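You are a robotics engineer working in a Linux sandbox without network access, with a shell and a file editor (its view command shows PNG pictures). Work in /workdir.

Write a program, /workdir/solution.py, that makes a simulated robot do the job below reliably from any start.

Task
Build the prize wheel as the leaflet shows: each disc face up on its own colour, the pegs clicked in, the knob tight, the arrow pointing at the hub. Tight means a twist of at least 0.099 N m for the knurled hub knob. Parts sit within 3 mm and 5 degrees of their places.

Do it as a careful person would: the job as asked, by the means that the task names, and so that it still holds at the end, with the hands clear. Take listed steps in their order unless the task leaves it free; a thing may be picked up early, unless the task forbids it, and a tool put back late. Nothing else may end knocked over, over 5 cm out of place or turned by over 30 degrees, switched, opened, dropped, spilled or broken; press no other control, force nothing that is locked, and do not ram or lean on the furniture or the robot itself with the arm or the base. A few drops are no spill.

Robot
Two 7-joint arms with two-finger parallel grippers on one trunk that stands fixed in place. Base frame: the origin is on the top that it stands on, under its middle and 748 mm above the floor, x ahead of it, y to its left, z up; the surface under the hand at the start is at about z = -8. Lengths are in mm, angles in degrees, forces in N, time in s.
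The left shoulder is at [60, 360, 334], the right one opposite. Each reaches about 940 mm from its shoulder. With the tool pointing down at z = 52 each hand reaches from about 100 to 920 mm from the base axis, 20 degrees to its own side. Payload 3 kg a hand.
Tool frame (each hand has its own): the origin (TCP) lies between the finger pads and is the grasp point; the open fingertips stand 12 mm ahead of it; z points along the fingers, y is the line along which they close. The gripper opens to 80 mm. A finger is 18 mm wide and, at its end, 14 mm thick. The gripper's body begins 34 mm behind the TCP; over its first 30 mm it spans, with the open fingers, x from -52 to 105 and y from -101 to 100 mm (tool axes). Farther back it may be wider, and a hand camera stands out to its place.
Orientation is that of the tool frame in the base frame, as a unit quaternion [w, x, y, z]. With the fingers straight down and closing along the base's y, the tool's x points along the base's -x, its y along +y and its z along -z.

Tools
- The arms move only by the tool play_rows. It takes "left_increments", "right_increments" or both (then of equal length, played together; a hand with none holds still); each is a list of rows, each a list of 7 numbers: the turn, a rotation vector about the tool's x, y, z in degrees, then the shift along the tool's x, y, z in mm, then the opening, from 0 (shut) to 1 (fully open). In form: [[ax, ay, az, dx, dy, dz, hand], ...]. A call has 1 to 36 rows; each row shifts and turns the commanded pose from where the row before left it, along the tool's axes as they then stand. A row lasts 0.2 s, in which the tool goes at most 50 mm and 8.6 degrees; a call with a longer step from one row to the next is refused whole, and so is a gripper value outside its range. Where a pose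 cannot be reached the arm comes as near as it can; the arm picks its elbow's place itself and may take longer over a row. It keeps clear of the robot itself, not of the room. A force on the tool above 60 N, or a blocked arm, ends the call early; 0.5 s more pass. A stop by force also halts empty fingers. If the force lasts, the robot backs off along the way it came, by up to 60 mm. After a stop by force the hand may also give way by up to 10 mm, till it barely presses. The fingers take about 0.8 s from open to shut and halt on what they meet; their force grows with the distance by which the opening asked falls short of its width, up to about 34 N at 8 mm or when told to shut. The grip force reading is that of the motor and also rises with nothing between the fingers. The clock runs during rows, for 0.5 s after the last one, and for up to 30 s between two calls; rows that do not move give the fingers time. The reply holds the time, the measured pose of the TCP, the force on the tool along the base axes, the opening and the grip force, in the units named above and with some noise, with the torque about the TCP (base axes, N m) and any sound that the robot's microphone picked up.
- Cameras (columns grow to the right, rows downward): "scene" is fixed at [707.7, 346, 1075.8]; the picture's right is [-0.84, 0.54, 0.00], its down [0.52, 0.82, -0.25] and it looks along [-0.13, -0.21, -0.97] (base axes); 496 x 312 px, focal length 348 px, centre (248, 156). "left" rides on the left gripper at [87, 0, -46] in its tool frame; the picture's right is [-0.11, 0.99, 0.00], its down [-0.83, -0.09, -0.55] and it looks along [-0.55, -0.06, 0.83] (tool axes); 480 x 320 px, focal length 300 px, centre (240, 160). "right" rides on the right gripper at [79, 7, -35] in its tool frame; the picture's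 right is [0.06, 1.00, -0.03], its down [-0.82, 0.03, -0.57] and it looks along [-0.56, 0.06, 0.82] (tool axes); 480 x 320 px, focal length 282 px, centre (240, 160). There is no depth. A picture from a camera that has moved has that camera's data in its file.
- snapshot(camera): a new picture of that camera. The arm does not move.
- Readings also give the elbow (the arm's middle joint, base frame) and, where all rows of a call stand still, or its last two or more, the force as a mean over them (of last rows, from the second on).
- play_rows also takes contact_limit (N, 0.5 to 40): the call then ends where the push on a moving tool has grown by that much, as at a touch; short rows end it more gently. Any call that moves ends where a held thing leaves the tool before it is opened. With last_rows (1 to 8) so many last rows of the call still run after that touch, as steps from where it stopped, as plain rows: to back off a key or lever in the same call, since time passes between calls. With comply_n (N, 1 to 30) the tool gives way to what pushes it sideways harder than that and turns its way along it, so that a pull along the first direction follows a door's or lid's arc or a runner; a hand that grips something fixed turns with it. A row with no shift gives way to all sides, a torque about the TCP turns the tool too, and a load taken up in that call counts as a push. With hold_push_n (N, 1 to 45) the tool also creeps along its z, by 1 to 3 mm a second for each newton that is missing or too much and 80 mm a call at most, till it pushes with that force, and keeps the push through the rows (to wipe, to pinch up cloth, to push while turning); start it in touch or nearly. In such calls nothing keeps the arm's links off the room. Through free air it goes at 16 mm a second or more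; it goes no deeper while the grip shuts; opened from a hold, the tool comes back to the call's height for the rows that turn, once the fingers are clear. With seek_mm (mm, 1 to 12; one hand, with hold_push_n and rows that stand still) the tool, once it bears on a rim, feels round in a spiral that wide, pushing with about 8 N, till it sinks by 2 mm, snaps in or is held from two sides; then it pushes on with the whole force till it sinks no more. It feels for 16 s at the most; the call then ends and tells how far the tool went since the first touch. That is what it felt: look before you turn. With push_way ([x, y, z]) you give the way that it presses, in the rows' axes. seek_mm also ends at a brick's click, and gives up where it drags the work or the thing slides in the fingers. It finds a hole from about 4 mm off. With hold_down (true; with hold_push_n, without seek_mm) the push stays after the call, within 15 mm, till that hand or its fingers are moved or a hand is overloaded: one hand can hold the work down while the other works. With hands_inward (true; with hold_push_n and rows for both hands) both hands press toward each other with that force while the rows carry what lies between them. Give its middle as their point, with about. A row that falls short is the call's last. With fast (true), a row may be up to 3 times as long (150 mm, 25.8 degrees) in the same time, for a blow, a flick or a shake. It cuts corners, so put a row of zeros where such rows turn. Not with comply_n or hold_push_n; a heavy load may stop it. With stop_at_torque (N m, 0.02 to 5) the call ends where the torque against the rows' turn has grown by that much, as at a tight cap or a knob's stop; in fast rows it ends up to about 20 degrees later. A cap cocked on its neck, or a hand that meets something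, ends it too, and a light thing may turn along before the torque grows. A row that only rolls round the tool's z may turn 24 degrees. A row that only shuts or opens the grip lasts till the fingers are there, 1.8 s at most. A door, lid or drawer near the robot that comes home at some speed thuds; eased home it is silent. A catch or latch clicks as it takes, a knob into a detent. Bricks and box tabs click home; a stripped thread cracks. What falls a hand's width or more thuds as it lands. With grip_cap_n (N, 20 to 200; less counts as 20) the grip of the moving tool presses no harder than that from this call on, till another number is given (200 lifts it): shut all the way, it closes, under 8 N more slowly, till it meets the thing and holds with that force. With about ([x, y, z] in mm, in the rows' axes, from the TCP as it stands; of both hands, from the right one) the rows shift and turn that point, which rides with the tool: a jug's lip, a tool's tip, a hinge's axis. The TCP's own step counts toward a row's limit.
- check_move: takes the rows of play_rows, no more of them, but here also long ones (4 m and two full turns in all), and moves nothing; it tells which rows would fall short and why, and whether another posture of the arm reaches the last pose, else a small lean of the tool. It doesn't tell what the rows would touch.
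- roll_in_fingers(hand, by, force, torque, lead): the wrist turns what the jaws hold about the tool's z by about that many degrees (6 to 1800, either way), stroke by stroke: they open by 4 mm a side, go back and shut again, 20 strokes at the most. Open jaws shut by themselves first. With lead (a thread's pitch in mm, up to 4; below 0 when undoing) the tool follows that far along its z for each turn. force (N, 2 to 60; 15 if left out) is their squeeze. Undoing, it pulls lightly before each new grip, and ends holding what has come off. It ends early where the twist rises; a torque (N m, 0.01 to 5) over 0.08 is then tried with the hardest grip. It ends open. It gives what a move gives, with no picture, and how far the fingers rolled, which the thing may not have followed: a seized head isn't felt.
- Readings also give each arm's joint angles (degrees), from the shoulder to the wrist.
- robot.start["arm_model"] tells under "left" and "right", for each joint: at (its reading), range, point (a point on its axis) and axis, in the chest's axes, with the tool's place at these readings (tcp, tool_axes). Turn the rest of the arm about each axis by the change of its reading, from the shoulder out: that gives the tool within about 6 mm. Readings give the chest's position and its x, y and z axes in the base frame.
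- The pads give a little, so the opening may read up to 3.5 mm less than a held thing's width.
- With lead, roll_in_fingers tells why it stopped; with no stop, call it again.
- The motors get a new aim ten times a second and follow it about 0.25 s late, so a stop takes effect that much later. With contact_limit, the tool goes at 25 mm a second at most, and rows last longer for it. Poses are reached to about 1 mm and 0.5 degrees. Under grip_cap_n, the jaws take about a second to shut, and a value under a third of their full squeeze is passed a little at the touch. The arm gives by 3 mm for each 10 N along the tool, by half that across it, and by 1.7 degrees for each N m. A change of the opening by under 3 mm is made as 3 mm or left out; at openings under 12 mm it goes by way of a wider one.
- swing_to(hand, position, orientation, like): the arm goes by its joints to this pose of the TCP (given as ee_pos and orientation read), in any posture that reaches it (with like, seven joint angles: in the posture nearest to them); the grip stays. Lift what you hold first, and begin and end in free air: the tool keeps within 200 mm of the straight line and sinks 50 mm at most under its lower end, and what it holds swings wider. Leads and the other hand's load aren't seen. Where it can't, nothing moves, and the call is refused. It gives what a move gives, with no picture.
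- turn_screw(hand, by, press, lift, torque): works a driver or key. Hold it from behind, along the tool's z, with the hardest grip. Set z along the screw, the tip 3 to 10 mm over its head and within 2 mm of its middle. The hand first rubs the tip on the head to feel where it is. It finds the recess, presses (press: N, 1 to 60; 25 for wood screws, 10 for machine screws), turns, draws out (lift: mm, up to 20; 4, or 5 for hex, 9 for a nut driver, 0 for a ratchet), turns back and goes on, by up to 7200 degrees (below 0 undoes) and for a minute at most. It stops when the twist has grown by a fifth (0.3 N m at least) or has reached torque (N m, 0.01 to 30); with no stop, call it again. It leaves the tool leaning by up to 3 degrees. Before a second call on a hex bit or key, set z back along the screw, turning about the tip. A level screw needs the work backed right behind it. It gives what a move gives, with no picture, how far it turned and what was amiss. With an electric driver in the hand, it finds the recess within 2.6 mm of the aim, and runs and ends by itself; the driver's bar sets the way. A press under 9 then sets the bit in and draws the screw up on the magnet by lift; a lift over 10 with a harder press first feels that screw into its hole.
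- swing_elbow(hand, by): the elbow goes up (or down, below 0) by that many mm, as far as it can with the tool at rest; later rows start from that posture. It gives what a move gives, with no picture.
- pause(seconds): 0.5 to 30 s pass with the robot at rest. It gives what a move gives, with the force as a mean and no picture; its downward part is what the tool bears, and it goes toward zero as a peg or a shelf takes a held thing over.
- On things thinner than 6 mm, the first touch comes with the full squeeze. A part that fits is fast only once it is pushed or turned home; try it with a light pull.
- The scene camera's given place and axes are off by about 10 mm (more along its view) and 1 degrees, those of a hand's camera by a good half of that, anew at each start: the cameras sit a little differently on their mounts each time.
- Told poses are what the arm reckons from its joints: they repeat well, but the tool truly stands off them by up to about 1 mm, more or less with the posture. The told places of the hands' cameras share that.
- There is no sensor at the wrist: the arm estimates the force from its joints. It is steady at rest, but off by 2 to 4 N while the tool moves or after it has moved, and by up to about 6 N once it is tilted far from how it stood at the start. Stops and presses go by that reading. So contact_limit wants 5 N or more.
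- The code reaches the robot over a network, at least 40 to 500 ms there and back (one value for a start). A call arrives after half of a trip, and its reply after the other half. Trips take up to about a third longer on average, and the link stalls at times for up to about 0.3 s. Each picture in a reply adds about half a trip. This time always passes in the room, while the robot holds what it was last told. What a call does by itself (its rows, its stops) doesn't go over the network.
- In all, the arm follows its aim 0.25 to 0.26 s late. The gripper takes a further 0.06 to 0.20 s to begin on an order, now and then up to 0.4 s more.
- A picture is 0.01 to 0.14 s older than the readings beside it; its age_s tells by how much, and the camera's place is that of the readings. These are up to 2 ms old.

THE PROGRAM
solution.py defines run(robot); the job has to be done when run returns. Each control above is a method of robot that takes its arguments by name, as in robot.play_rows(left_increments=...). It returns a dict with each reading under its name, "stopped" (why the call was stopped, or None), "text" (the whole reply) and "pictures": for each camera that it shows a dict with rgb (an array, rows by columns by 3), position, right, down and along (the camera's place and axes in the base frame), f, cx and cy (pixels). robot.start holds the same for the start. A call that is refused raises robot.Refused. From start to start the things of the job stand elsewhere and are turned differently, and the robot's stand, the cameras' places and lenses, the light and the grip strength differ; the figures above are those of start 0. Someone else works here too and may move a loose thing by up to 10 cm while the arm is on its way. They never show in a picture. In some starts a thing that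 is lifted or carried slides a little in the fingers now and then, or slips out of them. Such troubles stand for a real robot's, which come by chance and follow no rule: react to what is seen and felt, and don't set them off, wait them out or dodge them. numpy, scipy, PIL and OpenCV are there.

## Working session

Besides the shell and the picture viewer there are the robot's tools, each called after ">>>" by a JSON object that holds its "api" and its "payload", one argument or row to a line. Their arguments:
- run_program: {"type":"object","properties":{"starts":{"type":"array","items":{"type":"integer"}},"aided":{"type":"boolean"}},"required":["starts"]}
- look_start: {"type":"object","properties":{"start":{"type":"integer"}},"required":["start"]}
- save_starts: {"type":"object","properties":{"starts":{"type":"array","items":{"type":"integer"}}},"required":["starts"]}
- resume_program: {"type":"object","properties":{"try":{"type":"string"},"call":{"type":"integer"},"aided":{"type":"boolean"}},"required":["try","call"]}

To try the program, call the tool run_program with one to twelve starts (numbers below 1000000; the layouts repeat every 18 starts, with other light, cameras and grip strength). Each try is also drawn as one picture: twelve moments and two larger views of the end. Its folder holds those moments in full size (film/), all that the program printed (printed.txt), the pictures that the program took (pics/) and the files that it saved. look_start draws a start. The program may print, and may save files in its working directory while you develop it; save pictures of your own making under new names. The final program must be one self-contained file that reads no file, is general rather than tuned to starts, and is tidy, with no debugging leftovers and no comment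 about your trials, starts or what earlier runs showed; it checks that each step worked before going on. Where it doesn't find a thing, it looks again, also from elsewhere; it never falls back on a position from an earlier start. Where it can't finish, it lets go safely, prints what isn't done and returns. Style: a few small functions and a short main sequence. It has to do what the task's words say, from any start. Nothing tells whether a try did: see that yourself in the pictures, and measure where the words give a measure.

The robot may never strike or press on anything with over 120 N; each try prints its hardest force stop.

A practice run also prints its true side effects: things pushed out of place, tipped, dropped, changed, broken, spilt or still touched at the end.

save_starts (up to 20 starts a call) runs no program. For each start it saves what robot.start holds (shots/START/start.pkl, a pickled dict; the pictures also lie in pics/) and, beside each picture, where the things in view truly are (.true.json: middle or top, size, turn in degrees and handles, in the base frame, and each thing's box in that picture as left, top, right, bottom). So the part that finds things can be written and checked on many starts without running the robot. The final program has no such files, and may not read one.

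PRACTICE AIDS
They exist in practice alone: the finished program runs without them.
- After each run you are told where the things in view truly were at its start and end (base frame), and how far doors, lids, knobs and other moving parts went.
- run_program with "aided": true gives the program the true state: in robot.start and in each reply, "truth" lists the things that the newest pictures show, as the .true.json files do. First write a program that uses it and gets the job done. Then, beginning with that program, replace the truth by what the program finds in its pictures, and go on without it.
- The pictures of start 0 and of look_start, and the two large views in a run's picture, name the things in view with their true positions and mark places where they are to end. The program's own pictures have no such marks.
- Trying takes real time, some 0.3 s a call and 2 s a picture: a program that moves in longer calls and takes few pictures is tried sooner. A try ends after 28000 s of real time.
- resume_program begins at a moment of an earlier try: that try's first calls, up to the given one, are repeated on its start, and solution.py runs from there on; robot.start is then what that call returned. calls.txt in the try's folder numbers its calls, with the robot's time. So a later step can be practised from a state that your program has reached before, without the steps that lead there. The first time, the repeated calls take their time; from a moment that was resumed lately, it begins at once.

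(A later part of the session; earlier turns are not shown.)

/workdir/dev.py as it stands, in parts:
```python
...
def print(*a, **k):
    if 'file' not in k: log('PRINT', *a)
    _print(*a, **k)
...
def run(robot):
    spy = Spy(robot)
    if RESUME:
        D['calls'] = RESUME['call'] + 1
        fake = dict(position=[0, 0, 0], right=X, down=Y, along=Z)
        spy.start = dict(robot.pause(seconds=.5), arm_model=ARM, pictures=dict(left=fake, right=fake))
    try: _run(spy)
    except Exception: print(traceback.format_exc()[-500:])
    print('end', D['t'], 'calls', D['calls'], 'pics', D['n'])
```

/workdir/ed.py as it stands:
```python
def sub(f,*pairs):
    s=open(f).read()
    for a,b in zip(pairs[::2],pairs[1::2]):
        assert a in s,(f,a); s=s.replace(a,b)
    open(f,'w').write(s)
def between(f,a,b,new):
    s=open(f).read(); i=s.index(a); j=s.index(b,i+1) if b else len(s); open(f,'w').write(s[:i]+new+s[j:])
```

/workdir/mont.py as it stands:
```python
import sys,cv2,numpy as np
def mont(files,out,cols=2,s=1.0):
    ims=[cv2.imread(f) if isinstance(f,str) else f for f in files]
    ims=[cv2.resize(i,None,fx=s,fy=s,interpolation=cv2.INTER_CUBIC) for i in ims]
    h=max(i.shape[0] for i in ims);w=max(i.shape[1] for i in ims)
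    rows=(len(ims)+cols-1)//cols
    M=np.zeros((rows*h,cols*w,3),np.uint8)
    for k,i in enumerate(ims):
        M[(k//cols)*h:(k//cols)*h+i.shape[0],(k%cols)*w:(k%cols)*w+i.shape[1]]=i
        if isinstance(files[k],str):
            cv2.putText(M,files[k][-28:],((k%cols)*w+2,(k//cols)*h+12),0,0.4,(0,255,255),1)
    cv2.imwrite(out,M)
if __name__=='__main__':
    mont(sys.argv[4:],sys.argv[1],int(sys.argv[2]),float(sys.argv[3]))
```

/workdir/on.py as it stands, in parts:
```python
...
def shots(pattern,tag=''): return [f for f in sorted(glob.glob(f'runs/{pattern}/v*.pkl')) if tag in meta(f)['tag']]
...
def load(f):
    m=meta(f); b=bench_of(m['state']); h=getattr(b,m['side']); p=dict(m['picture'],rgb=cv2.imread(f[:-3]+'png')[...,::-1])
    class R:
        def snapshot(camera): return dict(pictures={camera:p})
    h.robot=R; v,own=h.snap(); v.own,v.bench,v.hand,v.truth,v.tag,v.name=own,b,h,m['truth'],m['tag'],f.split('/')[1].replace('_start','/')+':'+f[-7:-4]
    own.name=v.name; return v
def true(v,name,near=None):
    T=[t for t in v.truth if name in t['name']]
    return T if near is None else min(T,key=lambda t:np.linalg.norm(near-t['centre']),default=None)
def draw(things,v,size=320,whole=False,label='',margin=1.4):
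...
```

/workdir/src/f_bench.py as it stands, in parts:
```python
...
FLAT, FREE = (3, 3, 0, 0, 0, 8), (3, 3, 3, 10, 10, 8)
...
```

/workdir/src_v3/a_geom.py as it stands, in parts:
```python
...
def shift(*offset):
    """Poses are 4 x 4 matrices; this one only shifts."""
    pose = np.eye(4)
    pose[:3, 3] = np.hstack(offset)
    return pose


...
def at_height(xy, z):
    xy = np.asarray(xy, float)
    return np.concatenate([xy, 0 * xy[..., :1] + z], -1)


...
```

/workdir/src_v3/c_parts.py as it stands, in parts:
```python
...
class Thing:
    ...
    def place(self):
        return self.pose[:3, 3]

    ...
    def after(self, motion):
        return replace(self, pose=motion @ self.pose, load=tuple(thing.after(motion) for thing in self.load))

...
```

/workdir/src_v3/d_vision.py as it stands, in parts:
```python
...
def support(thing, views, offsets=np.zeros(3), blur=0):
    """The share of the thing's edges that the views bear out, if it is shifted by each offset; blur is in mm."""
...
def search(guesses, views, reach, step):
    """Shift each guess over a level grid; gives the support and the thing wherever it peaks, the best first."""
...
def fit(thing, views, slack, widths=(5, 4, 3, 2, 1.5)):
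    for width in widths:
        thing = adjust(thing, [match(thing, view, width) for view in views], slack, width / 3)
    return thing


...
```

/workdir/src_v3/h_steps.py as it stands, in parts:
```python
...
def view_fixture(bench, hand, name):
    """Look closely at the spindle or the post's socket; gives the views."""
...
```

>>> {"api": "run_program", "payload": {
  "starts": [0,1,3,4,5,6,8,11,14,15,16,10],
  "aided": true
}}

```text
start 0: the program ran to its end; ended at 137 s after 71 calls; force stops 0; side effects: the hand isn't clear of pw wheel; picture: runs/026_start0/film.png
truly, at the start (base frame, mm): prize wheel stand middle [511.0, 15.0, 30.0], turned 95.0 degrees; nylon bearing middle [642.0, -191.0, 11.0], turned 160.0 degrees; six-colour prize wheel middle [468.0, -267.0, 23.0], turned -127.0 degrees; red prize disc middle [514.0, 431.0, 12.0], turned 16.0 degrees; green prize disc middle [480.0, 348.0, 12.0], turned 98.0 degrees; orange prize disc middle [368.0, 284.0, 12.0], turned 136.0 degrees; blue prize disc middle [426.0, 438.0, 12.0], turned 64.0 degrees; purple prize disc middle [430.0, 264.0, 12.0], turned -127.0 degrees; pointer post middle [631.0, -354.0, 42.0], turned -149.0 degrees; arrow pointer middle [589.0, 513.0, -2.0], turned 98.0 degrees; rim peg middle [586.0, 158.0, -2.0], turned -55.0 degrees; rim peg middle [571.0, 255.0, 22.0], turned 24.0 degrees; rim peg middle [592.0, 339.0, 22.0], turned 128.0 degrees; rim peg middle [695.0, 117.0, -2.0], turned -157.0 degrees; rim peg middle [657.0, 218.0, 10.0], turned 156.0 degrees; rim peg middle [656.0, 270.0, 10.0], turned 85.0 degrees
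truly, at the end (base frame, mm): prize wheel stand middle [511.0, 15.0, 30.0], turned 95.0 degrees; six-colour prize wheel middle [511.0, 15.0, 42.0], turned -25.0 degrees; red prize disc middle [514.0, 431.0, 12.0], turned 16.0 degrees; green prize disc middle [480.0, 348.0, 12.0], turned 98.0 degrees; orange prize disc middle [368.0, 284.0, 12.0], turned 136.0 degrees; blue prize disc middle [426.0, 438.0, 12.0], turned 64.0 degrees; purple prize disc middle [430.0, 264.0, 12.0], turned -127.0 degrees; pointer post middle [631.0, -354.0, 42.0], turned -149.0 degrees; arrow pointer middle [589.0, 513.0, -2.0], turned 98.0 degrees; rim peg middle [586.0, 158.0, -2.0], turned -55.0 degrees; rim peg middle [571.0, 255.0, 22.0], turned 24.0 degrees; rim peg middle [592.0, 339.0, 22.0], turned 128.0 degrees; rim peg middle [695.0, 117.0, -2.0], turned -157.0 degrees; rim peg middle [657.0, 218.0, 10.0], turned 156.0 degrees; rim peg middle [656.0, 270.0, 10.0], turned 85.0 degrees; knurled hub knob middle [643.0, -296.0, 13.0], turned -163.0 degrees
    try: _run(spy)
         ~~~~^^^^^
  File "solution.py", line 1439, in run
    if not carry_out(bench, *step):
           ~~~~~~~~~^^^^^^^^^^^^^^
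  File "solution.py", line 1532, in carry_out
    return _carry(b, part, done, work)
  File "solution.py", line 1423, in carry_out
    if is_done(bench):
       ~~~~~~~^^^^^^^
  File "solution.py", line 1530, in done
    if D['t'] > LIMIT: raise SystemError('time limit')
                       ^^^^^^^^^^^^^^^^^^^^^^^^^^^^^^^
SystemError: time limit

end 136.5 calls 71 pics 25

start 1: the program ran to its end; ended at 130 s after 72 calls; force stops 0; side effects: the hand isn't clear of pw wheel; picture: runs/026_start1/film.png
truly, at the start (base frame, mm): prize wheel stand middle [484.0, 28.0, 31.0], turned 85.0 degrees; nylon bearing middle [636.0, -234.0, 12.0], turned 112.0 degrees; six-colour prize wheel middle [467.0, -273.0, 24.0], turned 39.0 degrees; red prize disc middle [379.0, 351.0, 8.0], turned -119.0 degrees; yellow prize disc middle [510.0, 326.0, 13.0], turned -144.0 degrees; green prize disc middle [411.0, 271.0, 13.0], turned -175.0 degrees; orange prize disc middle [373.0, 459.0, 1.0], turned 58.0 degrees; blue prize disc middle [507.0, 442.0, 13.0], turned -6.0 degrees; purple prize disc middle [486.0, 250.0, 13.0], turned 25.0 degrees; pointer post middle [598.0, -398.0, 43.0], turned -158.0 degrees; arrow pointer middle [616.0, 503.0, 0.0], turned -155.0 degrees; rim peg middle [563.0, 177.0, 0.0], turned 12.0 degrees; rim peg middle [569.0, 262.0, 11.0], turned 135.0 degrees; rim peg middle [620.0, 385.0, 11.0], turned 94.0 degrees; rim peg middle [628.0, 163.0, 0.0], turned -174.0 degrees; rim peg middle [695.0, 243.0, 11.0], turned 114.0 degrees
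truly, at the end (base frame, mm): prize wheel stand middle [478.0, 23.0, 31.0], turned 85.0 degrees; six-colour prize wheel middle [478.0, 23.0, 43.0], turned 145.0 degrees; red prize disc middle [379.0, 351.0, 8.0], turned -119.0 degrees; yellow prize disc middle [510.0, 326.0, 13.0], turned -144.0 degrees; green prize disc middle [411.0, 271.0, 13.0], turned -175.0 degrees; orange prize disc middle [373.0, 459.0, 1.0], turned 58.0 degrees; blue prize disc middle [507.0, 442.0, 13.0], turned -6.0 degrees; purple prize disc middle [486.0, 250.0, 13.0], turned 25.0 degrees; pointer post middle [598.0, -398.0, 43.0], turned -158.0 degrees; arrow pointer middle [616.0, 503.0, 0.0], turned -155.0 degrees; rim peg middle [563.0, 177.0, 0.0], turned 12.0 degrees; rim peg middle [569.0, 262.0, 11.0], turned 135.0 degrees; rim peg middle [620.0, 385.0, 11.0], turned 94.0 degrees; rim peg middle [628.0, 163.0, 0.0], turned -174.0 degrees; rim peg middle [695.0, 243.0, 11.0], turned 114.0 degrees; rim peg middle [669.0, 333.0, 25.0], turned 83.0 degrees
    try: _run(spy)
         ~~~~^^^^^
  File "solution.py", line 1439, in run
    if not carry_out(bench, *step):
           ~~~~~~~~~^^^^^^^^^^^^^^
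  File "solution.py", line 1532, in carry_out
    return _carry(b, part, done, work)
  File "solution.py", line 1423, in carry_out
    if is_done(bench):
       ~~~~~~~^^^^^^^
  File "solution.py", line 1530, in done
    if D['t'] > LIMIT: raise SystemError('time limit')
                       ^^^^^^^^^^^^^^^^^^^^^^^^^^^^^^^
SystemError: time limit

end 130.4 calls 72 pics 25

start 3: the program ran to its end; ended at 145 s after 72 calls; force stops 0; side effects: none; picture: runs/026_start3/film.png
truly, at the start (base frame, mm): prize wheel stand middle [500.0, 110.0, 31.0], turned 77.0 degrees; nylon bearing middle [671.0, -122.0, 2.0], turned 36.0 degrees; six-colour prize wheel middle [451.0, -210.0, 24.0], turned 2.0 degrees; red prize disc middle [342.0, 401.0, 3.0], turned 144.0 degrees; yellow prize disc middle [563.0, 450.0, 15.0], turned 156.0 degrees; green prize disc middle [412.0, 312.0, 15.0], turned 33.0 degrees; orange prize disc middle [328.0, 488.0, 3.0], turned -111.0 degrees; blue prize disc middle [519.0, 504.0, 15.0], turned 3.0 degrees; purple prize disc middle [486.0, 296.0, 15.0], turned 7.0 degrees; pointer post middle [606.0, -282.0, 42.0], turned 9.0 degrees; arrow pointer middle [690.0, 432.0, 13.0], turned 27.0 degrees; rim peg middle [584.0, 234.0, 2.0], turned 89.0 degrees; rim peg middle [586.0, 350.0, 23.0], turned 2.0 degrees; rim peg middle [617.0, 404.0, 13.0], turned 57.0 degrees; rim peg middle [610.0, 250.0, 2.0], turned -111.0 degrees; rim peg middle [664.0, 304.0, 13.0], turned 97.0 degrees
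truly, at the end (base frame, mm): prize wheel stand middle [502.0, 113.0, 31.0], turned 76.0 degrees; nylon bearing middle [502.0, 112.0, 20.0], turned 141.0 degrees; six-colour prize wheel middle [451.0, -210.0, 24.0], turned 2.0 degrees; red prize disc middle [342.0, 401.0, 3.0], turned 144.0 degrees; yellow prize disc middle [563.0, 450.0, 15.0], turned 156.0 degrees; green prize disc middle [412.0, 312.0, 15.0], turned 33.0 degrees; orange prize disc middle [328.0, 488.0, 3.0], turned -111.0 degrees; blue prize disc middle [519.0, 504.0, 15.0], turned 3.0 degrees; purple prize disc middle [486.0, 296.0, 15.0], turned 7.0 degrees; pointer post middle [606.0, -282.0, 42.0], turned 9.0 degrees; arrow pointer middle [690.0, 432.0, 13.0], turned 27.0 degrees; rim peg middle [584.0, 234.0, 2.0], turned 89.0 degrees; rim peg middle [586.0, 350.0, 23.0], turned 2.0 degrees; rim peg middle [617.0, 404.0, 13.0], turned 57.0 degrees; rim peg middle [610.0, 250.0, 2.0], turned -111.0 degrees; rim peg middle [664.0, 304.0, 13.0], turned 97.0 degrees
Mishap: the spindle is not to be seen
Mishap: the spindle is not to be seen
    try: _run(spy)
         ~~~~^^^^^
  File "solution.py", line 1439, in run
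    if not carry_out(bench, *step):
           ~~~~~~~~~^^^^^^^^^^^^^^
  File "solution.py", line 1532, in carry_out
    return _carry(b, part, done, work)
  File "solution.py", line 1423, in carry_out
    if is_done(bench):
       ~~~~~~~^^^^^^^
  File "solution.py", line 1530, in done
    if D['t'] > LIMIT: raise SystemError('time limit')
                       ^^^^^^^^^^^^^^^^^^^^^^^^^^^^^^^
SystemError: time limit

end 144.8 calls 72 pics 29

start 4: the program ran to its end; ended at 139 s after 71 calls; force stops 0; side effects: the hand isn't clear of pw wheel; picture: runs/026_start4/film.png
truly, at the start (base frame, mm): prize wheel stand middle [498.0, 37.0, 33.0], turned 79.0 degrees; nylon bearing middle [661.0, -172.0, 13.0], turned 28.0 degrees; six-colour prize wheel middle [469.0, -257.0, 26.0], turned -49.0 degrees; red prize disc middle [345.0, 358.0, 8.0], turned 19.0 degrees; yellow prize disc middle [468.0, 445.0, 15.0], turned 68.0 degrees; green prize disc middle [479.0, 245.0, 15.0], turned 25.0 degrees; orange prize disc middle [335.0, 442.0, 2.0], turned -119.0 degrees; blue prize disc middle [403.0, 294.0, 15.0], turned 72.0 degrees; purple prize disc middle [522.0, 352.0, 15.0], turned -121.0 degrees; pointer post middle [635.0, -345.0, 45.0], turned 84.0 degrees; arrow pointer middle [556.0, 525.0, 10.0], turned -161.0 degrees; rim peg middle [573.0, 256.0, 13.0], turned 67.0 degrees; rim peg middle [616.0, 291.0, 13.0], turned -123.0 degrees; rim peg middle [597.0, 386.0, 13.0], turned 66.0 degrees; rim peg middle [682.0, 242.0, 13.0], turned -126.0 degrees; rim peg middle [695.0, 330.0, 13.0], turned 81.0 degrees
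truly, at the end (base frame, mm): prize wheel stand middle [496.0, 36.0, 33.0], turned 78.0 degrees; six-colour prize wheel middle [495.0, 36.0, 45.0], turned 34.0 degrees; red prize disc middle [345.0, 358.0, 8.0], turned 19.0 degrees; yellow prize disc middle [468.0, 445.0, 15.0], turned 68.0 degrees; green prize disc middle [479.0, 245.0, 15.0], turned 25.0 degrees; orange prize disc middle [335.0, 442.0, 2.0], turned -119.0 degrees; blue prize disc middle [403.0, 294.0, 15.0], turned 72.0 degrees; purple prize disc middle [522.0, 352.0, 15.0], turned -121.0 degrees; pointer post middle [635.0, -345.0, 45.0], turned 84.0 degrees; arrow pointer middle [556.0, 525.0, 10.0], turned -161.0 degrees; rim peg middle [573.0, 256.0, 13.0], turned 67.0 degrees; rim peg middle [616.0, 291.0, 13.0], turned -123.0 degrees; rim peg middle [597.0, 386.0, 13.0], turned 66.0 degrees; rim peg middle [682.0, 242.0, 13.0], turned -126.0 degrees; rim peg middle [695.0, 330.0, 13.0], turned 81.0 degrees; rim peg middle [677.0, 366.0, 13.0], turned 164.0 degrees
    try: _run(spy)
         ~~~~^^^^^
  File "solution.py", line 1439, in run
    if not carry_out(bench, *step):
           ~~~~~~~~~^^^^^^^^^^^^^^
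  File "solution.py", line 1532, in carry_out
    return _carry(b, part, done, work)
  File "solution.py", line 1423, in carry_out
    if is_done(bench):
       ~~~~~~~^^^^^^^
  File "solution.py", line 1530, in done
    if D['t'] > LIMIT: raise SystemError('time limit')
                       ^^^^^^^^^^^^^^^^^^^^^^^^^^^^^^^
SystemError: time limit

end 138.9 calls 71 pics 25

start 5: the program ran to its end; ended at 133 s after 71 calls; force stops 0; side effects: the hand isn't clear of pw wheel; picture: runs/026_start5/film.png
truly, at the start (base frame, mm): prize wheel stand middle [465.0, 71.0, 25.0], turned 77.0 degrees; nylon bearing middle [667.0, -10.0, -4.0], turned -112.0 degrees; six-colour prize wheel middle [452.0, -234.0, 19.0], turned 177.0 degrees; red prize disc middle [526.0, 353.0, 9.0], turned -89.0 degrees; yellow prize disc middle [424.0, 337.0, 9.0], turned -72.0 degrees; green prize disc middle [411.0, 252.0, 9.0], turned -37.0 degrees; orange prize disc middle [384.0, 488.0, -2.0], turned 62.0 degrees; blue prize disc middle [479.0, 297.0, 9.0], turned 2.0 degrees; purple prize disc middle [472.0, 423.0, 9.0], turned -27.0 degrees; pointer post middle [625.0, -269.0, 36.0], turned 76.0 degrees; arrow pointer middle [568.0, 559.0, -4.0], turned 156.0 degrees; rim peg middle [588.0, 289.0, 20.0], turned 100.0 degrees; rim peg middle [599.0, 331.0, 7.0], turned 106.0 degrees; rim peg middle [585.0, 378.0, 18.0], turned 123.0 degrees; rim peg middle [633.0, 271.0, 18.0], turned -2.0 degrees; rim peg middle [700.0, 271.0, -4.0], turned -77.0 degrees
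truly, at the end (base frame, mm): prize wheel stand middle [465.0, 71.0, 25.0], turned 77.0 degrees; nylon bearing middle [465.0, 71.0, 14.0], turned -65.0 degrees; six-colour prize wheel middle [465.0, 71.0, 36.0], turned -103.0 degrees; red prize disc middle [526.0, 353.0, 9.0], turned -89.0 degrees; yellow prize disc middle [424.0, 337.0, 9.0], turned -72.0 degrees; green prize disc middle [411.0, 252.0, 9.0], turned -37.0 degrees; orange prize disc middle [384.0, 488.0, -2.0], turned 62.0 degrees; blue prize disc middle [479.0, 297.0, 9.0], turned 2.0 degrees; purple prize disc middle [472.0, 423.0, 9.0], turned -27.0 degrees; pointer post middle [625.0, -269.0, 36.0], turned 76.0 degrees; arrow pointer middle [568.0, 559.0, -4.0], turned 156.0 degrees; rim peg middle [588.0, 289.0, 20.0], turned 100.0 degrees; rim peg middle [599.0, 331.0, 7.0], turned 106.0 degrees; rim peg middle [585.0, 378.0, 18.0], turned 123.0 degrees; rim peg middle [633.0, 271.0, 18.0], turned -2.0 degrees; rim peg middle [700.0, 271.0, -4.0], turned -77.0 degrees
    try: _run(spy)
         ~~~~^^^^^
  File "solution.py", line 1439, in run
    if not carry_out(bench, *step):
           ~~~~~~~~~^^^^^^^^^^^^^^
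  File "solution.py", line 1532, in carry_out
    return _carry(b, part, done, work)
  File "solution.py", line 1423, in carry_out
    if is_done(bench):
       ~~~~~~~^^^^^^^
  File "solution.py", line 1530, in done
    if D['t'] > LIMIT: raise SystemError('time limit')
                       ^^^^^^^^^^^^^^^^^^^^^^^^^^^^^^^
SystemError: time limit

end 132.7 calls 71 pics 25

start 6: the program ran to its end; ended at 125 s after 72 calls; force stops 0; side effects: the hand isn't clear of pw wheel; picture: runs/026_start6/film.png
truly, at the start (base frame, mm): prize wheel stand middle [445.0, 131.0, 33.0], turned -95.0 degrees; nylon bearing middle [684.0, 29.0, 3.0], turned -61.0 degrees; six-colour prize wheel middle [515.0, -205.0, 26.0], turned -46.0 degrees; red prize disc middle [334.0, 380.0, 12.0], turned 41.0 degrees; yellow prize disc middle [385.0, 309.0, 16.0], turned 149.0 degrees; green prize disc middle [493.0, 421.0, 16.0], turned 109.0 degrees; orange prize disc middle [336.0, 485.0, 11.0], turned 175.0 degrees; blue prize disc middle [467.0, 308.0, 16.0], turned 2.0 degrees; purple prize disc middle [464.0, 484.0, 16.0], turned -84.0 degrees; pointer post middle [673.0, -270.0, 44.0], turned 100.0 degrees; arrow pointer middle [618.0, 512.0, 14.0], turned -62.0 degrees; rim peg middle [532.0, 312.0, 14.0], turned 150.0 degrees; rim peg middle [564.0, 334.0, 25.0], turned 174.0 degrees; rim peg middle [576.0, 416.0, 14.0], turned -162.0 degrees; rim peg middle [616.0, 294.0, 14.0], turned 139.0 degrees; rim peg middle [612.0, 347.0, 26.0], turned -14.0 degrees
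truly, at the end (base frame, mm): prize wheel stand middle [445.0, 131.0, 33.0], turned -95.0 degrees; six-colour prize wheel middle [444.0, 131.0, 44.0], turned 10.0 degrees; yellow prize disc middle [385.0, 309.0, 16.0], turned 149.0 degrees; green prize disc middle [493.0, 421.0, 16.0], turned 109.0 degrees; orange prize disc middle [336.0, 485.0, 11.0], turned 175.0 degrees; blue prize disc middle [467.0, 308.0, 16.0], turned 2.0 degrees; purple prize disc middle [464.0, 484.0, 16.0], turned -84.0 degrees; pointer post middle [673.0, -270.0, 44.0], turned 100.0 degrees; arrow pointer middle [618.0, 512.0, 14.0], turned -62.0 degrees; rim peg middle [532.0, 312.0, 14.0], turned 150.0 degrees; rim peg middle [564.0, 334.0, 25.0], turned 174.0 degrees; rim peg middle [576.0, 416.0, 14.0], turned -162.0 degrees; rim peg middle [616.0, 294.0, 14.0], turned 139.0 degrees; rim peg middle [612.0, 347.0, 26.0], turned -14.0 degrees; rim peg middle [659.0, 405.0, 3.0], turned -19.0 degrees; knurled hub knob middle [662.0, -213.0, 17.0], turned -8.0 degrees
    try: _run(spy)
         ~~~~^^^^^
  File "solution.py", line 1439, in run
    if not carry_out(bench, *step):
           ~~~~~~~~~^^^^^^^^^^^^^^
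  File "solution.py", line 1532, in carry_out
    return _carry(b, part, done, work)
  File "solution.py", line 1423, in carry_out
    if is_done(bench):
       ~~~~~~~^^^^^^^
  File "solution.py", line 1530, in done
    if D['t'] > LIMIT: raise SystemError('time limit')
                       ^^^^^^^^^^^^^^^^^^^^^^^^^^^^^^^
SystemError: time limit

end 125.2 calls 72 pics 25

start 8: the program ran to its end; ended at 137 s after 70 calls; force stops 0; side effects: the hand isn't clear of pw wheel; picture: runs/026_start8/film.png
truly, at the start (base frame, mm): prize wheel stand middle [530.0, 57.0, 35.0], turned 85.0 degrees; nylon bearing middle [631.0, -199.0, 14.0], turned -14.0 degrees; six-colour prize wheel middle [465.0, -234.0, 27.0], turned 145.0 degrees; red prize disc middle [366.0, 385.0, 10.0], turned -40.0 degrees; yellow prize disc middle [522.0, 328.0, 16.0], turned -147.0 degrees; green prize disc middle [354.0, 206.0, 3.0], turned 64.0 degrees; orange prize disc middle [378.0, 463.0, 11.0], turned -122.0 degrees; blue prize disc middle [490.0, 238.0, 16.0], turned -137.0 degrees; purple prize disc middle [512.0, 434.0, 16.0], turned -19.0 degrees; pointer post middle [618.0, -351.0, 47.0], turned 65.0 degrees; arrow pointer middle [593.0, 450.0, 14.0], turned 105.0 degrees; rim peg middle [635.0, 185.0, 1.0], turned 72.0 degrees; rim peg middle [555.0, 274.0, 14.0], turned 130.0 degrees; rim peg middle [619.0, 322.0, 14.0], turned -154.0 degrees; rim peg middle [652.0, 251.0, 26.0], turned -125.0 degrees; rim peg middle [701.0, 249.0, 14.0], turned 131.0 degrees
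truly, at the end (base frame, mm): prize wheel stand middle [530.0, 57.0, 35.0], turned 85.0 degrees; six-colour prize wheel middle [530.0, 57.0, 47.0], turned -125.0 degrees; red prize disc middle [366.0, 385.0, 10.0], turned -40.0 degrees; yellow prize disc middle [522.0, 328.0, 16.0], turned -147.0 degrees; green prize disc middle [354.0, 206.0, 3.0], turned 64.0 degrees; orange prize disc middle [378.0, 463.0, 11.0], turned -122.0 degrees; blue prize disc middle [490.0, 238.0, 16.0], turned -137.0 degrees; purple prize disc middle [512.0, 434.0, 16.0], turned -19.0 degrees; pointer post middle [618.0, -351.0, 47.0], turned 65.0 degrees; arrow pointer middle [593.0, 450.0, 14.0], turned 105.0 degrees; rim peg middle [635.0, 185.0, 1.0], turned 72.0 degrees; rim peg middle [555.0, 274.0, 14.0], turned 130.0 degrees; rim peg middle [619.0, 322.0, 14.0], turned -154.0 degrees; rim peg middle [652.0, 251.0, 26.0], turned -125.0 degrees; rim peg middle [701.0, 249.0, 14.0], turned 131.0 degrees; rim peg middle [683.0, 303.0, 14.0], turned -178.0 degrees
    try: _run(spy)
         ~~~~^^^^^
  File "solution.py", line 1439, in run
    if not carry_out(bench, *step):
           ~~~~~~~~~^^^^^^^^^^^^^^
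  File "solution.py", line 1532, in carry_out
    return _carry(b, part, done, work)
  File "solution.py", line 1423, in carry_out
    if is_done(bench):
       ~~~~~~~^^^^^^^
  File "solution.py", line 1530, in done
    if D['t'] > LIMIT: raise SystemError('time limit')
                       ^^^^^^^^^^^^^^^^^^^^^^^^^^^^^^^
SystemError: time limit

end 137.0 calls 70 pics 25

start 11: the program ran to its end; ended at 129 s after 74 calls; force stops 0; side effects: none; picture: runs/026_start11/film.png
truly, at the start (base frame, mm): prize wheel stand middle [522.0, 20.0, 31.0], turned 92.0 degrees; nylon bearing middle [721.0, -185.0, 11.0], turned -76.0 degrees; six-colour prize wheel middle [508.0, -258.0, 23.0], turned -30.0 degrees; red prize disc middle [332.0, 324.0, 0.0], turned -120.0 degrees; yellow prize disc middle [433.0, 231.0, 13.0], turned -135.0 degrees; green prize disc middle [460.0, 421.0, 13.0], turned -151.0 degrees; orange prize disc middle [354.0, 438.0, 11.0], turned -20.0 degrees; blue prize disc middle [503.0, 255.0, 13.0], turned -149.0 degrees; purple prize disc middle [483.0, 343.0, 13.0], turned 180.0 degrees; pointer post middle [680.0, -337.0, 43.0], turned -160.0 degrees; arrow pointer middle [624.0, 539.0, -2.0], turned 10.0 degrees; rim peg middle [536.0, 190.0, -2.0], turned 22.0 degrees; rim peg middle [601.0, 263.0, 11.0], turned 100.0 degrees; rim peg middle [629.0, 356.0, 11.0], turned -3.0 degrees; rim peg middle [685.0, 181.0, -2.0], turned -97.0 degrees; rim peg middle [635.0, 277.0, 22.0], turned -75.0 degrees
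truly, at the end (base frame, mm): prize wheel stand middle [522.0, 20.0, 31.0], turned 92.0 degrees; six-colour prize wheel middle [522.0, 20.0, 43.0], turned 32.0 degrees; red prize disc middle [332.0, 324.0, 0.0], turned -120.0 degrees; yellow prize disc middle [433.0, 231.0, 13.0], turned -135.0 degrees; green prize disc middle [460.0, 421.0, 13.0], turned -151.0 degrees; orange prize disc middle [354.0, 438.0, 11.0], turned -20.0 degrees; blue prize disc middle [503.0, 255.0, 13.0], turned -149.0 degrees; purple prize disc middle [483.0, 343.0, 13.0], turned 180.0 degrees; pointer post middle [680.0, -337.0, 43.0], turned -160.0 degrees; arrow pointer middle [624.0, 539.0, -2.0], turned 10.0 degrees; rim peg middle [536.0, 190.0, -2.0], turned 22.0 degrees; rim peg middle [601.0, 263.0, 11.0], turned 100.0 degrees; rim peg middle [629.0, 356.0, 11.0], turned -3.0 degrees; rim peg middle [685.0, 181.0, -2.0], turned -97.0 degrees; rim peg middle [635.0, 277.0, 22.0], turned -75.0 degrees; rim peg middle [650.0, 348.0, 25.0], turned 96.0 degrees
    try: _run(spy)
         ~~~~^^^^^
  File "solution.py", line 1439, in run
    if not carry_out(bench, *step):
           ~~~~~~~~~^^^^^^^^^^^^^^
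  File "solution.py", line 1532, in carry_out
    return _carry(b, part, done, work)
  File "solution.py", line 1423, in carry_out
    if is_done(bench):
       ~~~~~~~^^^^^^^
  File "solution.py", line 1530, in done
    if D['t'] > LIMIT: raise SystemError('time limit')
                       ^^^^^^^^^^^^^^^^^^^^^^^^^^^^^^^
SystemError: time limit

end 128.5 calls 74 pics 27

start 14: the program ran to its end; ended at 141 s after 72 calls; force stops 0; side effects: the hand isn't clear of pw wheel; picture: runs/026_start14/film.png
truly, at the start (base frame, mm): prize wheel stand middle [488.0, 36.0, 37.0], turned 79.0 degrees; nylon bearing middle [628.0, -220.0, 18.0], turned -22.0 degrees; six-colour prize wheel middle [477.0, -269.0, 30.0], turned -10.0 degrees; red prize disc middle [539.0, 280.0, 19.0], turned 40.0 degrees; yellow prize disc middle [437.0, 217.0, 19.0], turned -123.0 degrees; green prize disc middle [437.0, 313.0, 19.0], turned -64.0 degrees; orange prize disc middle [356.0, 414.0, 7.0], turned -15.0 degrees; blue prize disc middle [546.0, 438.0, 14.0], turned -139.0 degrees; purple prize disc middle [499.0, 219.0, 19.0], turned -99.0 degrees; pointer post middle [628.0, -365.0, 48.0], turned -54.0 degrees; arrow pointer middle [692.0, 408.0, 18.0], turned -106.0 degrees; rim peg middle [592.0, 234.0, 18.0], turned 139.0 degrees; rim peg middle [622.0, 273.0, 29.0], turned -162.0 degrees; rim peg middle [617.0, 302.0, 29.0], turned 45.0 degrees; rim peg middle [699.0, 180.0, 18.0], turned 101.0 degrees; rim peg middle [722.0, 266.0, 18.0], turned -65.0 degrees
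truly, at the end (base frame, mm): prize wheel stand middle [486.0, 39.0, 37.0], turned 79.0 degrees; six-colour prize wheel middle [486.0, 39.0, 48.0], turned 79.0 degrees; red prize disc middle [539.0, 280.0, 19.0], turned 40.0 degrees; yellow prize disc middle [437.0, 217.0, 19.0], turned -123.0 degrees; green prize disc middle [437.0, 313.0, 19.0], turned -64.0 degrees; orange prize disc middle [356.0, 414.0, 7.0], turned -15.0 degrees; blue prize disc middle [546.0, 438.0, 14.0], turned -139.0 degrees; purple prize disc middle [499.0, 219.0, 19.0], turned -99.0 degrees; pointer post middle [628.0, -365.0, 48.0], turned -54.0 degrees; arrow pointer middle [692.0, 408.0, 18.0], turned -106.0 degrees; rim peg middle [592.0, 234.0, 18.0], turned 139.0 degrees; rim peg middle [622.0, 273.0, 29.0], turned -162.0 degrees; rim peg middle [617.0, 302.0, 29.0], turned 45.0 degrees; rim peg middle [699.0, 180.0, 18.0], turned 101.0 degrees; rim peg middle [722.0, 266.0, 18.0], turned -65.0 degrees; rim peg middle [656.0, 333.0, 18.0], turned 81.0 degrees
    try: _run(spy)
         ~~~~^^^^^
  File "solution.py", line 1439, in run
    if not carry_out(bench, *step):
           ~~~~~~~~~^^^^^^^^^^^^^^
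  File "solution.py", line 1532, in carry_out
    return _carry(b, part, done, work)
  File "solution.py", line 1423, in carry_out
    if is_done(bench):
       ~~~~~~~^^^^^^^
  File "solution.py", line 1530, in done
    if D['t'] > LIMIT: raise SystemError('time limit')
                       ^^^^^^^^^^^^^^^^^^^^^^^^^^^^^^^
SystemError: time limit

end 140.6 calls 72 pics 25

start 15: the program ran to its end; ended at 148 s after 72 calls; force stops 0; side effects: the hand isn't clear of pw wheel; picture: runs/026_start15/film.png
truly, at the start (base frame, mm): prize wheel stand middle [479.0, 70.0, 35.0], turned 83.0 degrees; nylon bearing middle [645.0, -116.0, 16.0], turned 87.0 degrees; six-colour prize wheel middle [460.0, -197.0, 28.0], turned -31.0 degrees; red prize disc middle [405.0, 410.0, 17.0], turned 9.0 degrees; yellow prize disc middle [489.0, 241.0, 17.0], turned -76.0 degrees; green prize disc middle [394.0, 334.0, 17.0], turned -151.0 degrees; orange prize disc middle [398.0, 497.0, 5.0], turned -41.0 degrees; blue prize disc middle [514.0, 321.0, 17.0], turned 112.0 degrees; purple prize disc middle [515.0, 448.0, 17.0], turned -33.0 degrees; pointer post middle [622.0, -280.0, 47.0], turned 19.0 degrees; arrow pointer middle [618.0, 539.0, 4.0], turned -119.0 degrees; rim peg middle [538.0, 246.0, 16.0], turned -176.0 degrees; rim peg middle [654.0, 282.0, 16.0], turned 124.0 degrees; rim peg middle [587.0, 357.0, 27.0], turned -35.0 degrees; rim peg middle [667.0, 194.0, 4.0], turned 175.0 degrees; rim peg middle [694.0, 312.0, 16.0], turned -46.0 degrees
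truly, at the end (base frame, mm): prize wheel stand middle [479.0, 70.0, 35.0], turned 83.0 degrees; six-colour prize wheel middle [479.0, 71.0, 47.0], turned 53.0 degrees; red prize disc middle [405.0, 410.0, 17.0], turned 9.0 degrees; yellow prize disc middle [489.0, 241.0, 17.0], turned -76.0 degrees; green prize disc middle [394.0, 334.0, 17.0], turned -151.0 degrees; orange prize disc middle [398.0, 497.0, 5.0], turned -41.0 degrees; blue prize disc middle [514.0, 321.0, 17.0], turned 112.0 degrees; purple prize disc middle [515.0, 448.0, 17.0], turned -33.0 degrees; pointer post middle [622.0, -280.0, 47.0], turned 19.0 degrees; arrow pointer middle [618.0, 539.0, 4.0], turned -119.0 degrees; rim peg middle [538.0, 246.0, 16.0], turned -176.0 degrees; rim peg middle [654.0, 282.0, 16.0], turned 124.0 degrees; rim peg middle [587.0, 357.0, 27.0], turned -35.0 degrees; rim peg middle [667.0, 194.0, 4.0], turned 175.0 degrees; rim peg middle [694.0, 312.0, 16.0], turned -46.0 degrees; rim peg middle [646.0, 332.0, 16.0], turned 39.0 degrees
    try: _run(spy)
         ~~~~^^^^^
  File "solution.py", line 1439, in run
    if not carry_out(bench, *step):
           ~~~~~~~~~^^^^^^^^^^^^^^
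  File "solution.py", line 1532, in carry_out
    return _carry(b, part, done, work)
  File "solution.py", line 1423, in carry_out
    if is_done(bench):
       ~~~~~~~^^^^^^^
  File "solution.py", line 1530, in done
    if D['t'] > LIMIT: raise SystemError('time limit')
                       ^^^^^^^^^^^^^^^^^^^^^^^^^^^^^^^
SystemError: time limit

end 147.3 calls 72 pics 25

start 16: the program ran to its end; ended at 128 s after 70 calls; force stops 0; side effects: the hand isn't clear of pw wheel; picture: runs/026_start16/film.png
truly, at the start (base frame, mm): prize wheel stand middle [486.0, 58.0, 33.0], turned 100.0 degrees; nylon bearing middle [651.0, -159.0, 13.0], turned 12.0 degrees; six-colour prize wheel middle [500.0, -235.0, 25.0], turned -36.0 degrees; red prize disc middle [426.0, 430.0, 15.0], turned 29.0 degrees; yellow prize disc middle [476.0, 328.0, 15.0], turned 49.0 degrees; green prize disc middle [390.0, 247.0, 15.0], turned -94.0 degrees; orange prize disc middle [273.0, 434.0, 2.0], turned -78.0 degrees; blue prize disc middle [349.0, 397.0, 15.0], turned 94.0 degrees; purple prize disc middle [462.0, 247.0, 15.0], turned 82.0 degrees; pointer post middle [672.0, -312.0, 45.0], turned 144.0 degrees; arrow pointer middle [501.0, 570.0, 1.0], turned 3.0 degrees; rim peg middle [526.0, 240.0, 13.0], turned 124.0 degrees; rim peg middle [612.0, 306.0, 13.0], turned -132.0 degrees; rim peg middle [559.0, 419.0, 13.0], turned 89.0 degrees; rim peg middle [628.0, 238.0, 0.0], turned -94.0 degrees; rim peg middle [650.0, 347.0, 13.0], turned 86.0 degrees
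truly, at the end (base frame, mm): prize wheel stand middle [486.0, 58.0, 33.0], turned 100.0 degrees; six-colour prize wheel middle [486.0, 58.0, 45.0], turned -6.0 degrees; red prize disc middle [426.0, 430.0, 15.0], turned 29.0 degrees; yellow prize disc middle [476.0, 328.0, 15.0], turned 49.0 degrees; green prize disc middle [390.0, 247.0, 15.0], turned -94.0 degrees; orange prize disc middle [273.0, 434.0, 2.0], turned -78.0 degrees; blue prize disc middle [349.0, 397.0, 15.0], turned 94.0 degrees; purple prize disc middle [462.0, 247.0, 15.0], turned 82.0 degrees; pointer post middle [672.0, -312.0, 45.0], turned 144.0 degrees; arrow pointer middle [501.0, 570.0, 1.0], turned 3.0 degrees; rim peg middle [526.0, 240.0, 13.0], turned 124.0 degrees; rim peg middle [612.0, 306.0, 13.0], turned -132.0 degrees; rim peg middle [559.0, 419.0, 13.0], turned 89.0 degrees; rim peg middle [628.0, 238.0, 0.0], turned -94.0 degrees; rim peg middle [650.0, 347.0, 13.0], turned 86.0 degrees; rim peg middle [636.0, 386.0, 13.0], turned 180.0 degrees
    try: _run(spy)
         ~~~~^^^^^
  File "solution.py", line 1439, in run
    if not carry_out(bench, *step):
           ~~~~~~~~~^^^^^^^^^^^^^^
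  File "solution.py", line 1532, in carry_out
    return _carry(b, part, done, work)
  File "solution.py", line 1423, in carry_out
    if is_done(bench):
       ~~~~~~~^^^^^^^
  File "solution.py", line 1530, in done
    if D['t'] > LIMIT: raise SystemError('time limit')
                       ^^^^^^^^^^^^^^^^^^^^^^^^^^^^^^^
SystemError: time limit

end 127.9 calls 70 pics 25

start 10: the program ran to its end; ended at 147 s after 72 calls; force stops 0; side effects: the hand isn't clear of pw stand; picture: runs/026_start10/film.png
truly, at the start (base frame, mm): prize wheel stand middle [425.0, 25.0, 28.0], turned 90.0 degrees; six-colour prize wheel middle [423.0, -260.0, 21.0], turned 166.0 degrees; red prize disc middle [273.0, 377.0, -1.0], turned 154.0 degrees; yellow prize disc middle [444.0, 268.0, 11.0], turned -22.0 degrees; green prize disc middle [447.0, 345.0, 11.0], turned -170.0 degrees; orange prize disc middle [361.0, 254.0, 11.0], turned -13.0 degrees; blue prize disc middle [470.0, 482.0, 8.0], turned -104.0 degrees; purple prize disc middle [385.0, 404.0, 11.0], turned 11.0 degrees; pointer post middle [578.0, -333.0, 38.0], turned 18.0 degrees; arrow pointer middle [515.0, 411.0, 9.0], turned -143.0 degrees; rim peg middle [511.0, 261.0, 9.0], turned -141.0 degrees; rim peg middle [537.0, 313.0, 20.0], turned -72.0 degrees; rim peg middle [566.0, 381.0, 20.0], turned 92.0 degrees; rim peg middle [599.0, 298.0, 9.0], turned 93.0 degrees; rim peg middle [585.0, 336.0, 9.0], turned 164.0 degrees; rim peg middle [597.0, 410.0, 9.0], turned -175.0 degrees
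truly, at the end (base frame, mm): prize wheel stand middle [419.0, 23.0, 28.0], turned 90.0 degrees; six-colour prize wheel middle [419.0, 23.0, 38.0], turned -165.0 degrees; red prize disc middle [273.0, 377.0, -1.0], turned 154.0 degrees; yellow prize disc middle [444.0, 268.0, 11.0], turned -22.0 degrees; green prize disc middle [447.0, 345.0, 11.0], turned -170.0 degrees; orange prize disc middle [361.0, 254.0, 11.0], turned -13.0 degrees; blue prize disc middle [470.0, 482.0, 8.0], turned -104.0 degrees; purple prize disc middle [385.0, 404.0, 11.0], turned 11.0 degrees; pointer post middle [578.0, -333.0, 38.0], turned 18.0 degrees; arrow pointer middle [515.0, 411.0, 9.0], turned -143.0 degrees; rim peg middle [511.0, 261.0, 9.0], turned -141.0 degrees; rim peg middle [537.0, 313.0, 20.0], turned -72.0 degrees; rim peg middle [566.0, 381.0, 20.0], turned 92.0 degrees; rim peg middle [599.0, 298.0, 9.0], turned 93.0 degrees; rim peg middle [585.0, 336.0, 9.0], turned 164.0 degrees; rim peg middle [597.0, 410.0, 9.0], turned -175.0 degrees
    try: _run(spy)
         ~~~~^^^^^
  File "solution.py", line 1439, in run
    if not carry_out(bench, *step):
           ~~~~~~~~~^^^^^^^^^^^^^^
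  File "solution.py", line 1532, in carry_out
    return _carry(b, part, done, work)
  File "solution.py", line 1423, in carry_out
    if is_done(bench):
       ~~~~~~~^^^^^^^
  File "solution.py", line 1530, in done
    if D['t'] > LIMIT: raise SystemError('time limit')
                       ^^^^^^^^^^^^^^^^^^^^^^^^^^^^^^^
SystemError: time limit

end 146.8 calls 72 pics 25
```

```bash
cd /workdir && cat > e7.py <<'E'
from ed import *
sub('dev.py', "    except Exception: print(traceback", "    except SystemError: pass\n    except Exception: print(traceback")
E
./py e7.py; cat > t41.py <<'E'
from on import *
ims=[]
for run in sorted(glob.glob('runs/02[46]*')):
    run=run.split('/')[1]; fs=[f for f in shots(run,'bearing_is_on.view_fixture.look_round')]; out=[]
    for a,b in list(zip(fs[::2],fs[1::2]))[:3]:
        vs=[load(a),load(b)]; s=vs[0].bench.fixed['spindle']; T=true(vs[0],'stand')[0]
        r=search([s],vs,30,1.5)[:1]
        g=fit(r[0][1],vs,FLAT[:2]) if r else s
        t=s.after(shift(at_height(T['centre'][:2]-s.place[:2],0))); t=fit(t,vs,FLAT[:2])
        out.append(f"{support(g,vs):.2f} e{np.linalg.norm(g.place[:2]-T['centre'][:2]):.1f} (true {support(t,vs):.2f})")
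        if run=='026_start3' and len(ims)<4: ims+=[draw([g],v,300,margin=2.5) for v in vs]
    print(run,*out,sep=' | ')
mont(ims,'/tmp/m.png',4)
E
./py t41.py; for r in runs/026*; do echo $r $(grep "LOWER\|seat.seek" $r/log.txt | sed 's/.*LOWER/L/; s/.*the righ/seek/; s/  */ /g'); done
```

```text
024_start10 | 0.36 e0.8 (true 0.36) | 0.24 e1.4 (true 0.24)
024_start12 | 0.30 e0.9 (true 0.30) | 0.20 e1.2 (true 0.20)
024_start13 | 0.32 e0.4 (true 0.32) | 0.24 e0.8 (true 0.24)
024_start16 | 0.32 e0.2 (true 0.32) | -0.00 e73.6 (true 0.35) | 0.33 e0.4 (true 0.33)
024_start17 | 0.32 e0.0 (true 0.32) | 0.22 e0.1 (true 0.22)
024_start2 | 0.34 e0.5 (true 0.34) | 0.23 e1.0 (true 0.23)
024_start7 | 0.34 e1.5 (true 0.34) | 0.23 e0.4 (true 0.23)
024_start9 | 0.34 e0.4 (true 0.34) | 0.23 e0.3 (true 0.23)
026_start0 | 0.29 e0.1 (true 0.29) | 0.23 e0.1 (true 0.23)
026_start1 | 0.34 e0.8 (true 0.34) | 0.24 e0.2 (true 0.24)
026_start10 | 0.35 e1.0 (true 0.35) | 0.24 e1.8 (true 0.24)
026_start11 | 0.31 e0.5 (true 0.31) | 0.23 e0.7 (true 0.23)
026_start14 | 0.32 e0.1 (true 0.32) | 0.25 e0.3 (true 0.25)
026_start15 | 0.34 e1.1 (true 0.34) | 0.23 e0.9 (true 0.23)
026_start16 | 0.34 e0.2 (true 0.34) | 0.25 e0.4 (true 0.25)
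026_start3 | 0.30 e0.9 (true 0.30) | 0.19 e0.2 (true 0.19) | 0.20 e0.2 (true 0.20)
026_start4 | 0.34 e0.3 (true 0.34) | 0.23 e0.7 (true 0.23)
026_start5 | 0.32 e0.3 (true 0.32) | 0.24 e0.3 (true 0.24)
026_start6 | 0.31 e0.5 (true 0.31) | 0.23 e0.6 (true 0.23)
026_start8 | 0.35 e0.2 (true 0.35) | 0.23 e0.4 (true 0.23)
runs/026_start0 L 30.7 off [ 0.2 -0. ] seek': '[-0.4, -0.9, -40.3]'} L -0.3 off [0.1 0.3]
runs/026_start1 L 30.1 off [-0. -0.4] seek': '[-5.6, -5.9, 0.0]'} L -0.0 off [0.3 0. ]
runs/026_start10 L 31.9 off [-0.2 0.7] seek': '[-6.6, -1.5, 0.0]'} L -0.1 off [-0. 0.5]
runs/026_start11 L -5.5 off [-0. 0.2] L -0.0 off [0.4 0.3]
runs/026_start14 L 30.9 off [ 0. -0.1] seek': '[-2.6, 1.5, 0.0]'} L -0.3 off [-0. 0.7]
runs/026_start15 L 30.5 off [ 0.1 -0.8] seek': '[-0.5, -0.1, -39.1]'} L -0.2 off [0.2 0.9]
runs/026_start16 L -7.0 off [-0.2 -0.3] L 0.0 off [0.3 0.3]
runs/026_start3 L 31.3 off [0.1 0.1] seek': '[0.9, 1.6, 0.0]'}
runs/026_start4 L 29.9 off [-0.1 -0. ] seek': '[-3.0, -2.6, 0.0]'} L -0.1 off [-0.2 0.8]
runs/026_start5 L -5.3 off [ 0. -0.6] L -0.2 off [0.2 0.1]
runs/026_start6 L 31.7 off [0.4 0.5] seek': '[-1.1, -0.5, -40.4]'} L -0.0 off [-0.1 -0.2]
runs/026_start8 L -6.8 off [ 0.2 -0.1] L -0.2 off [-0.3 0.3]
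```

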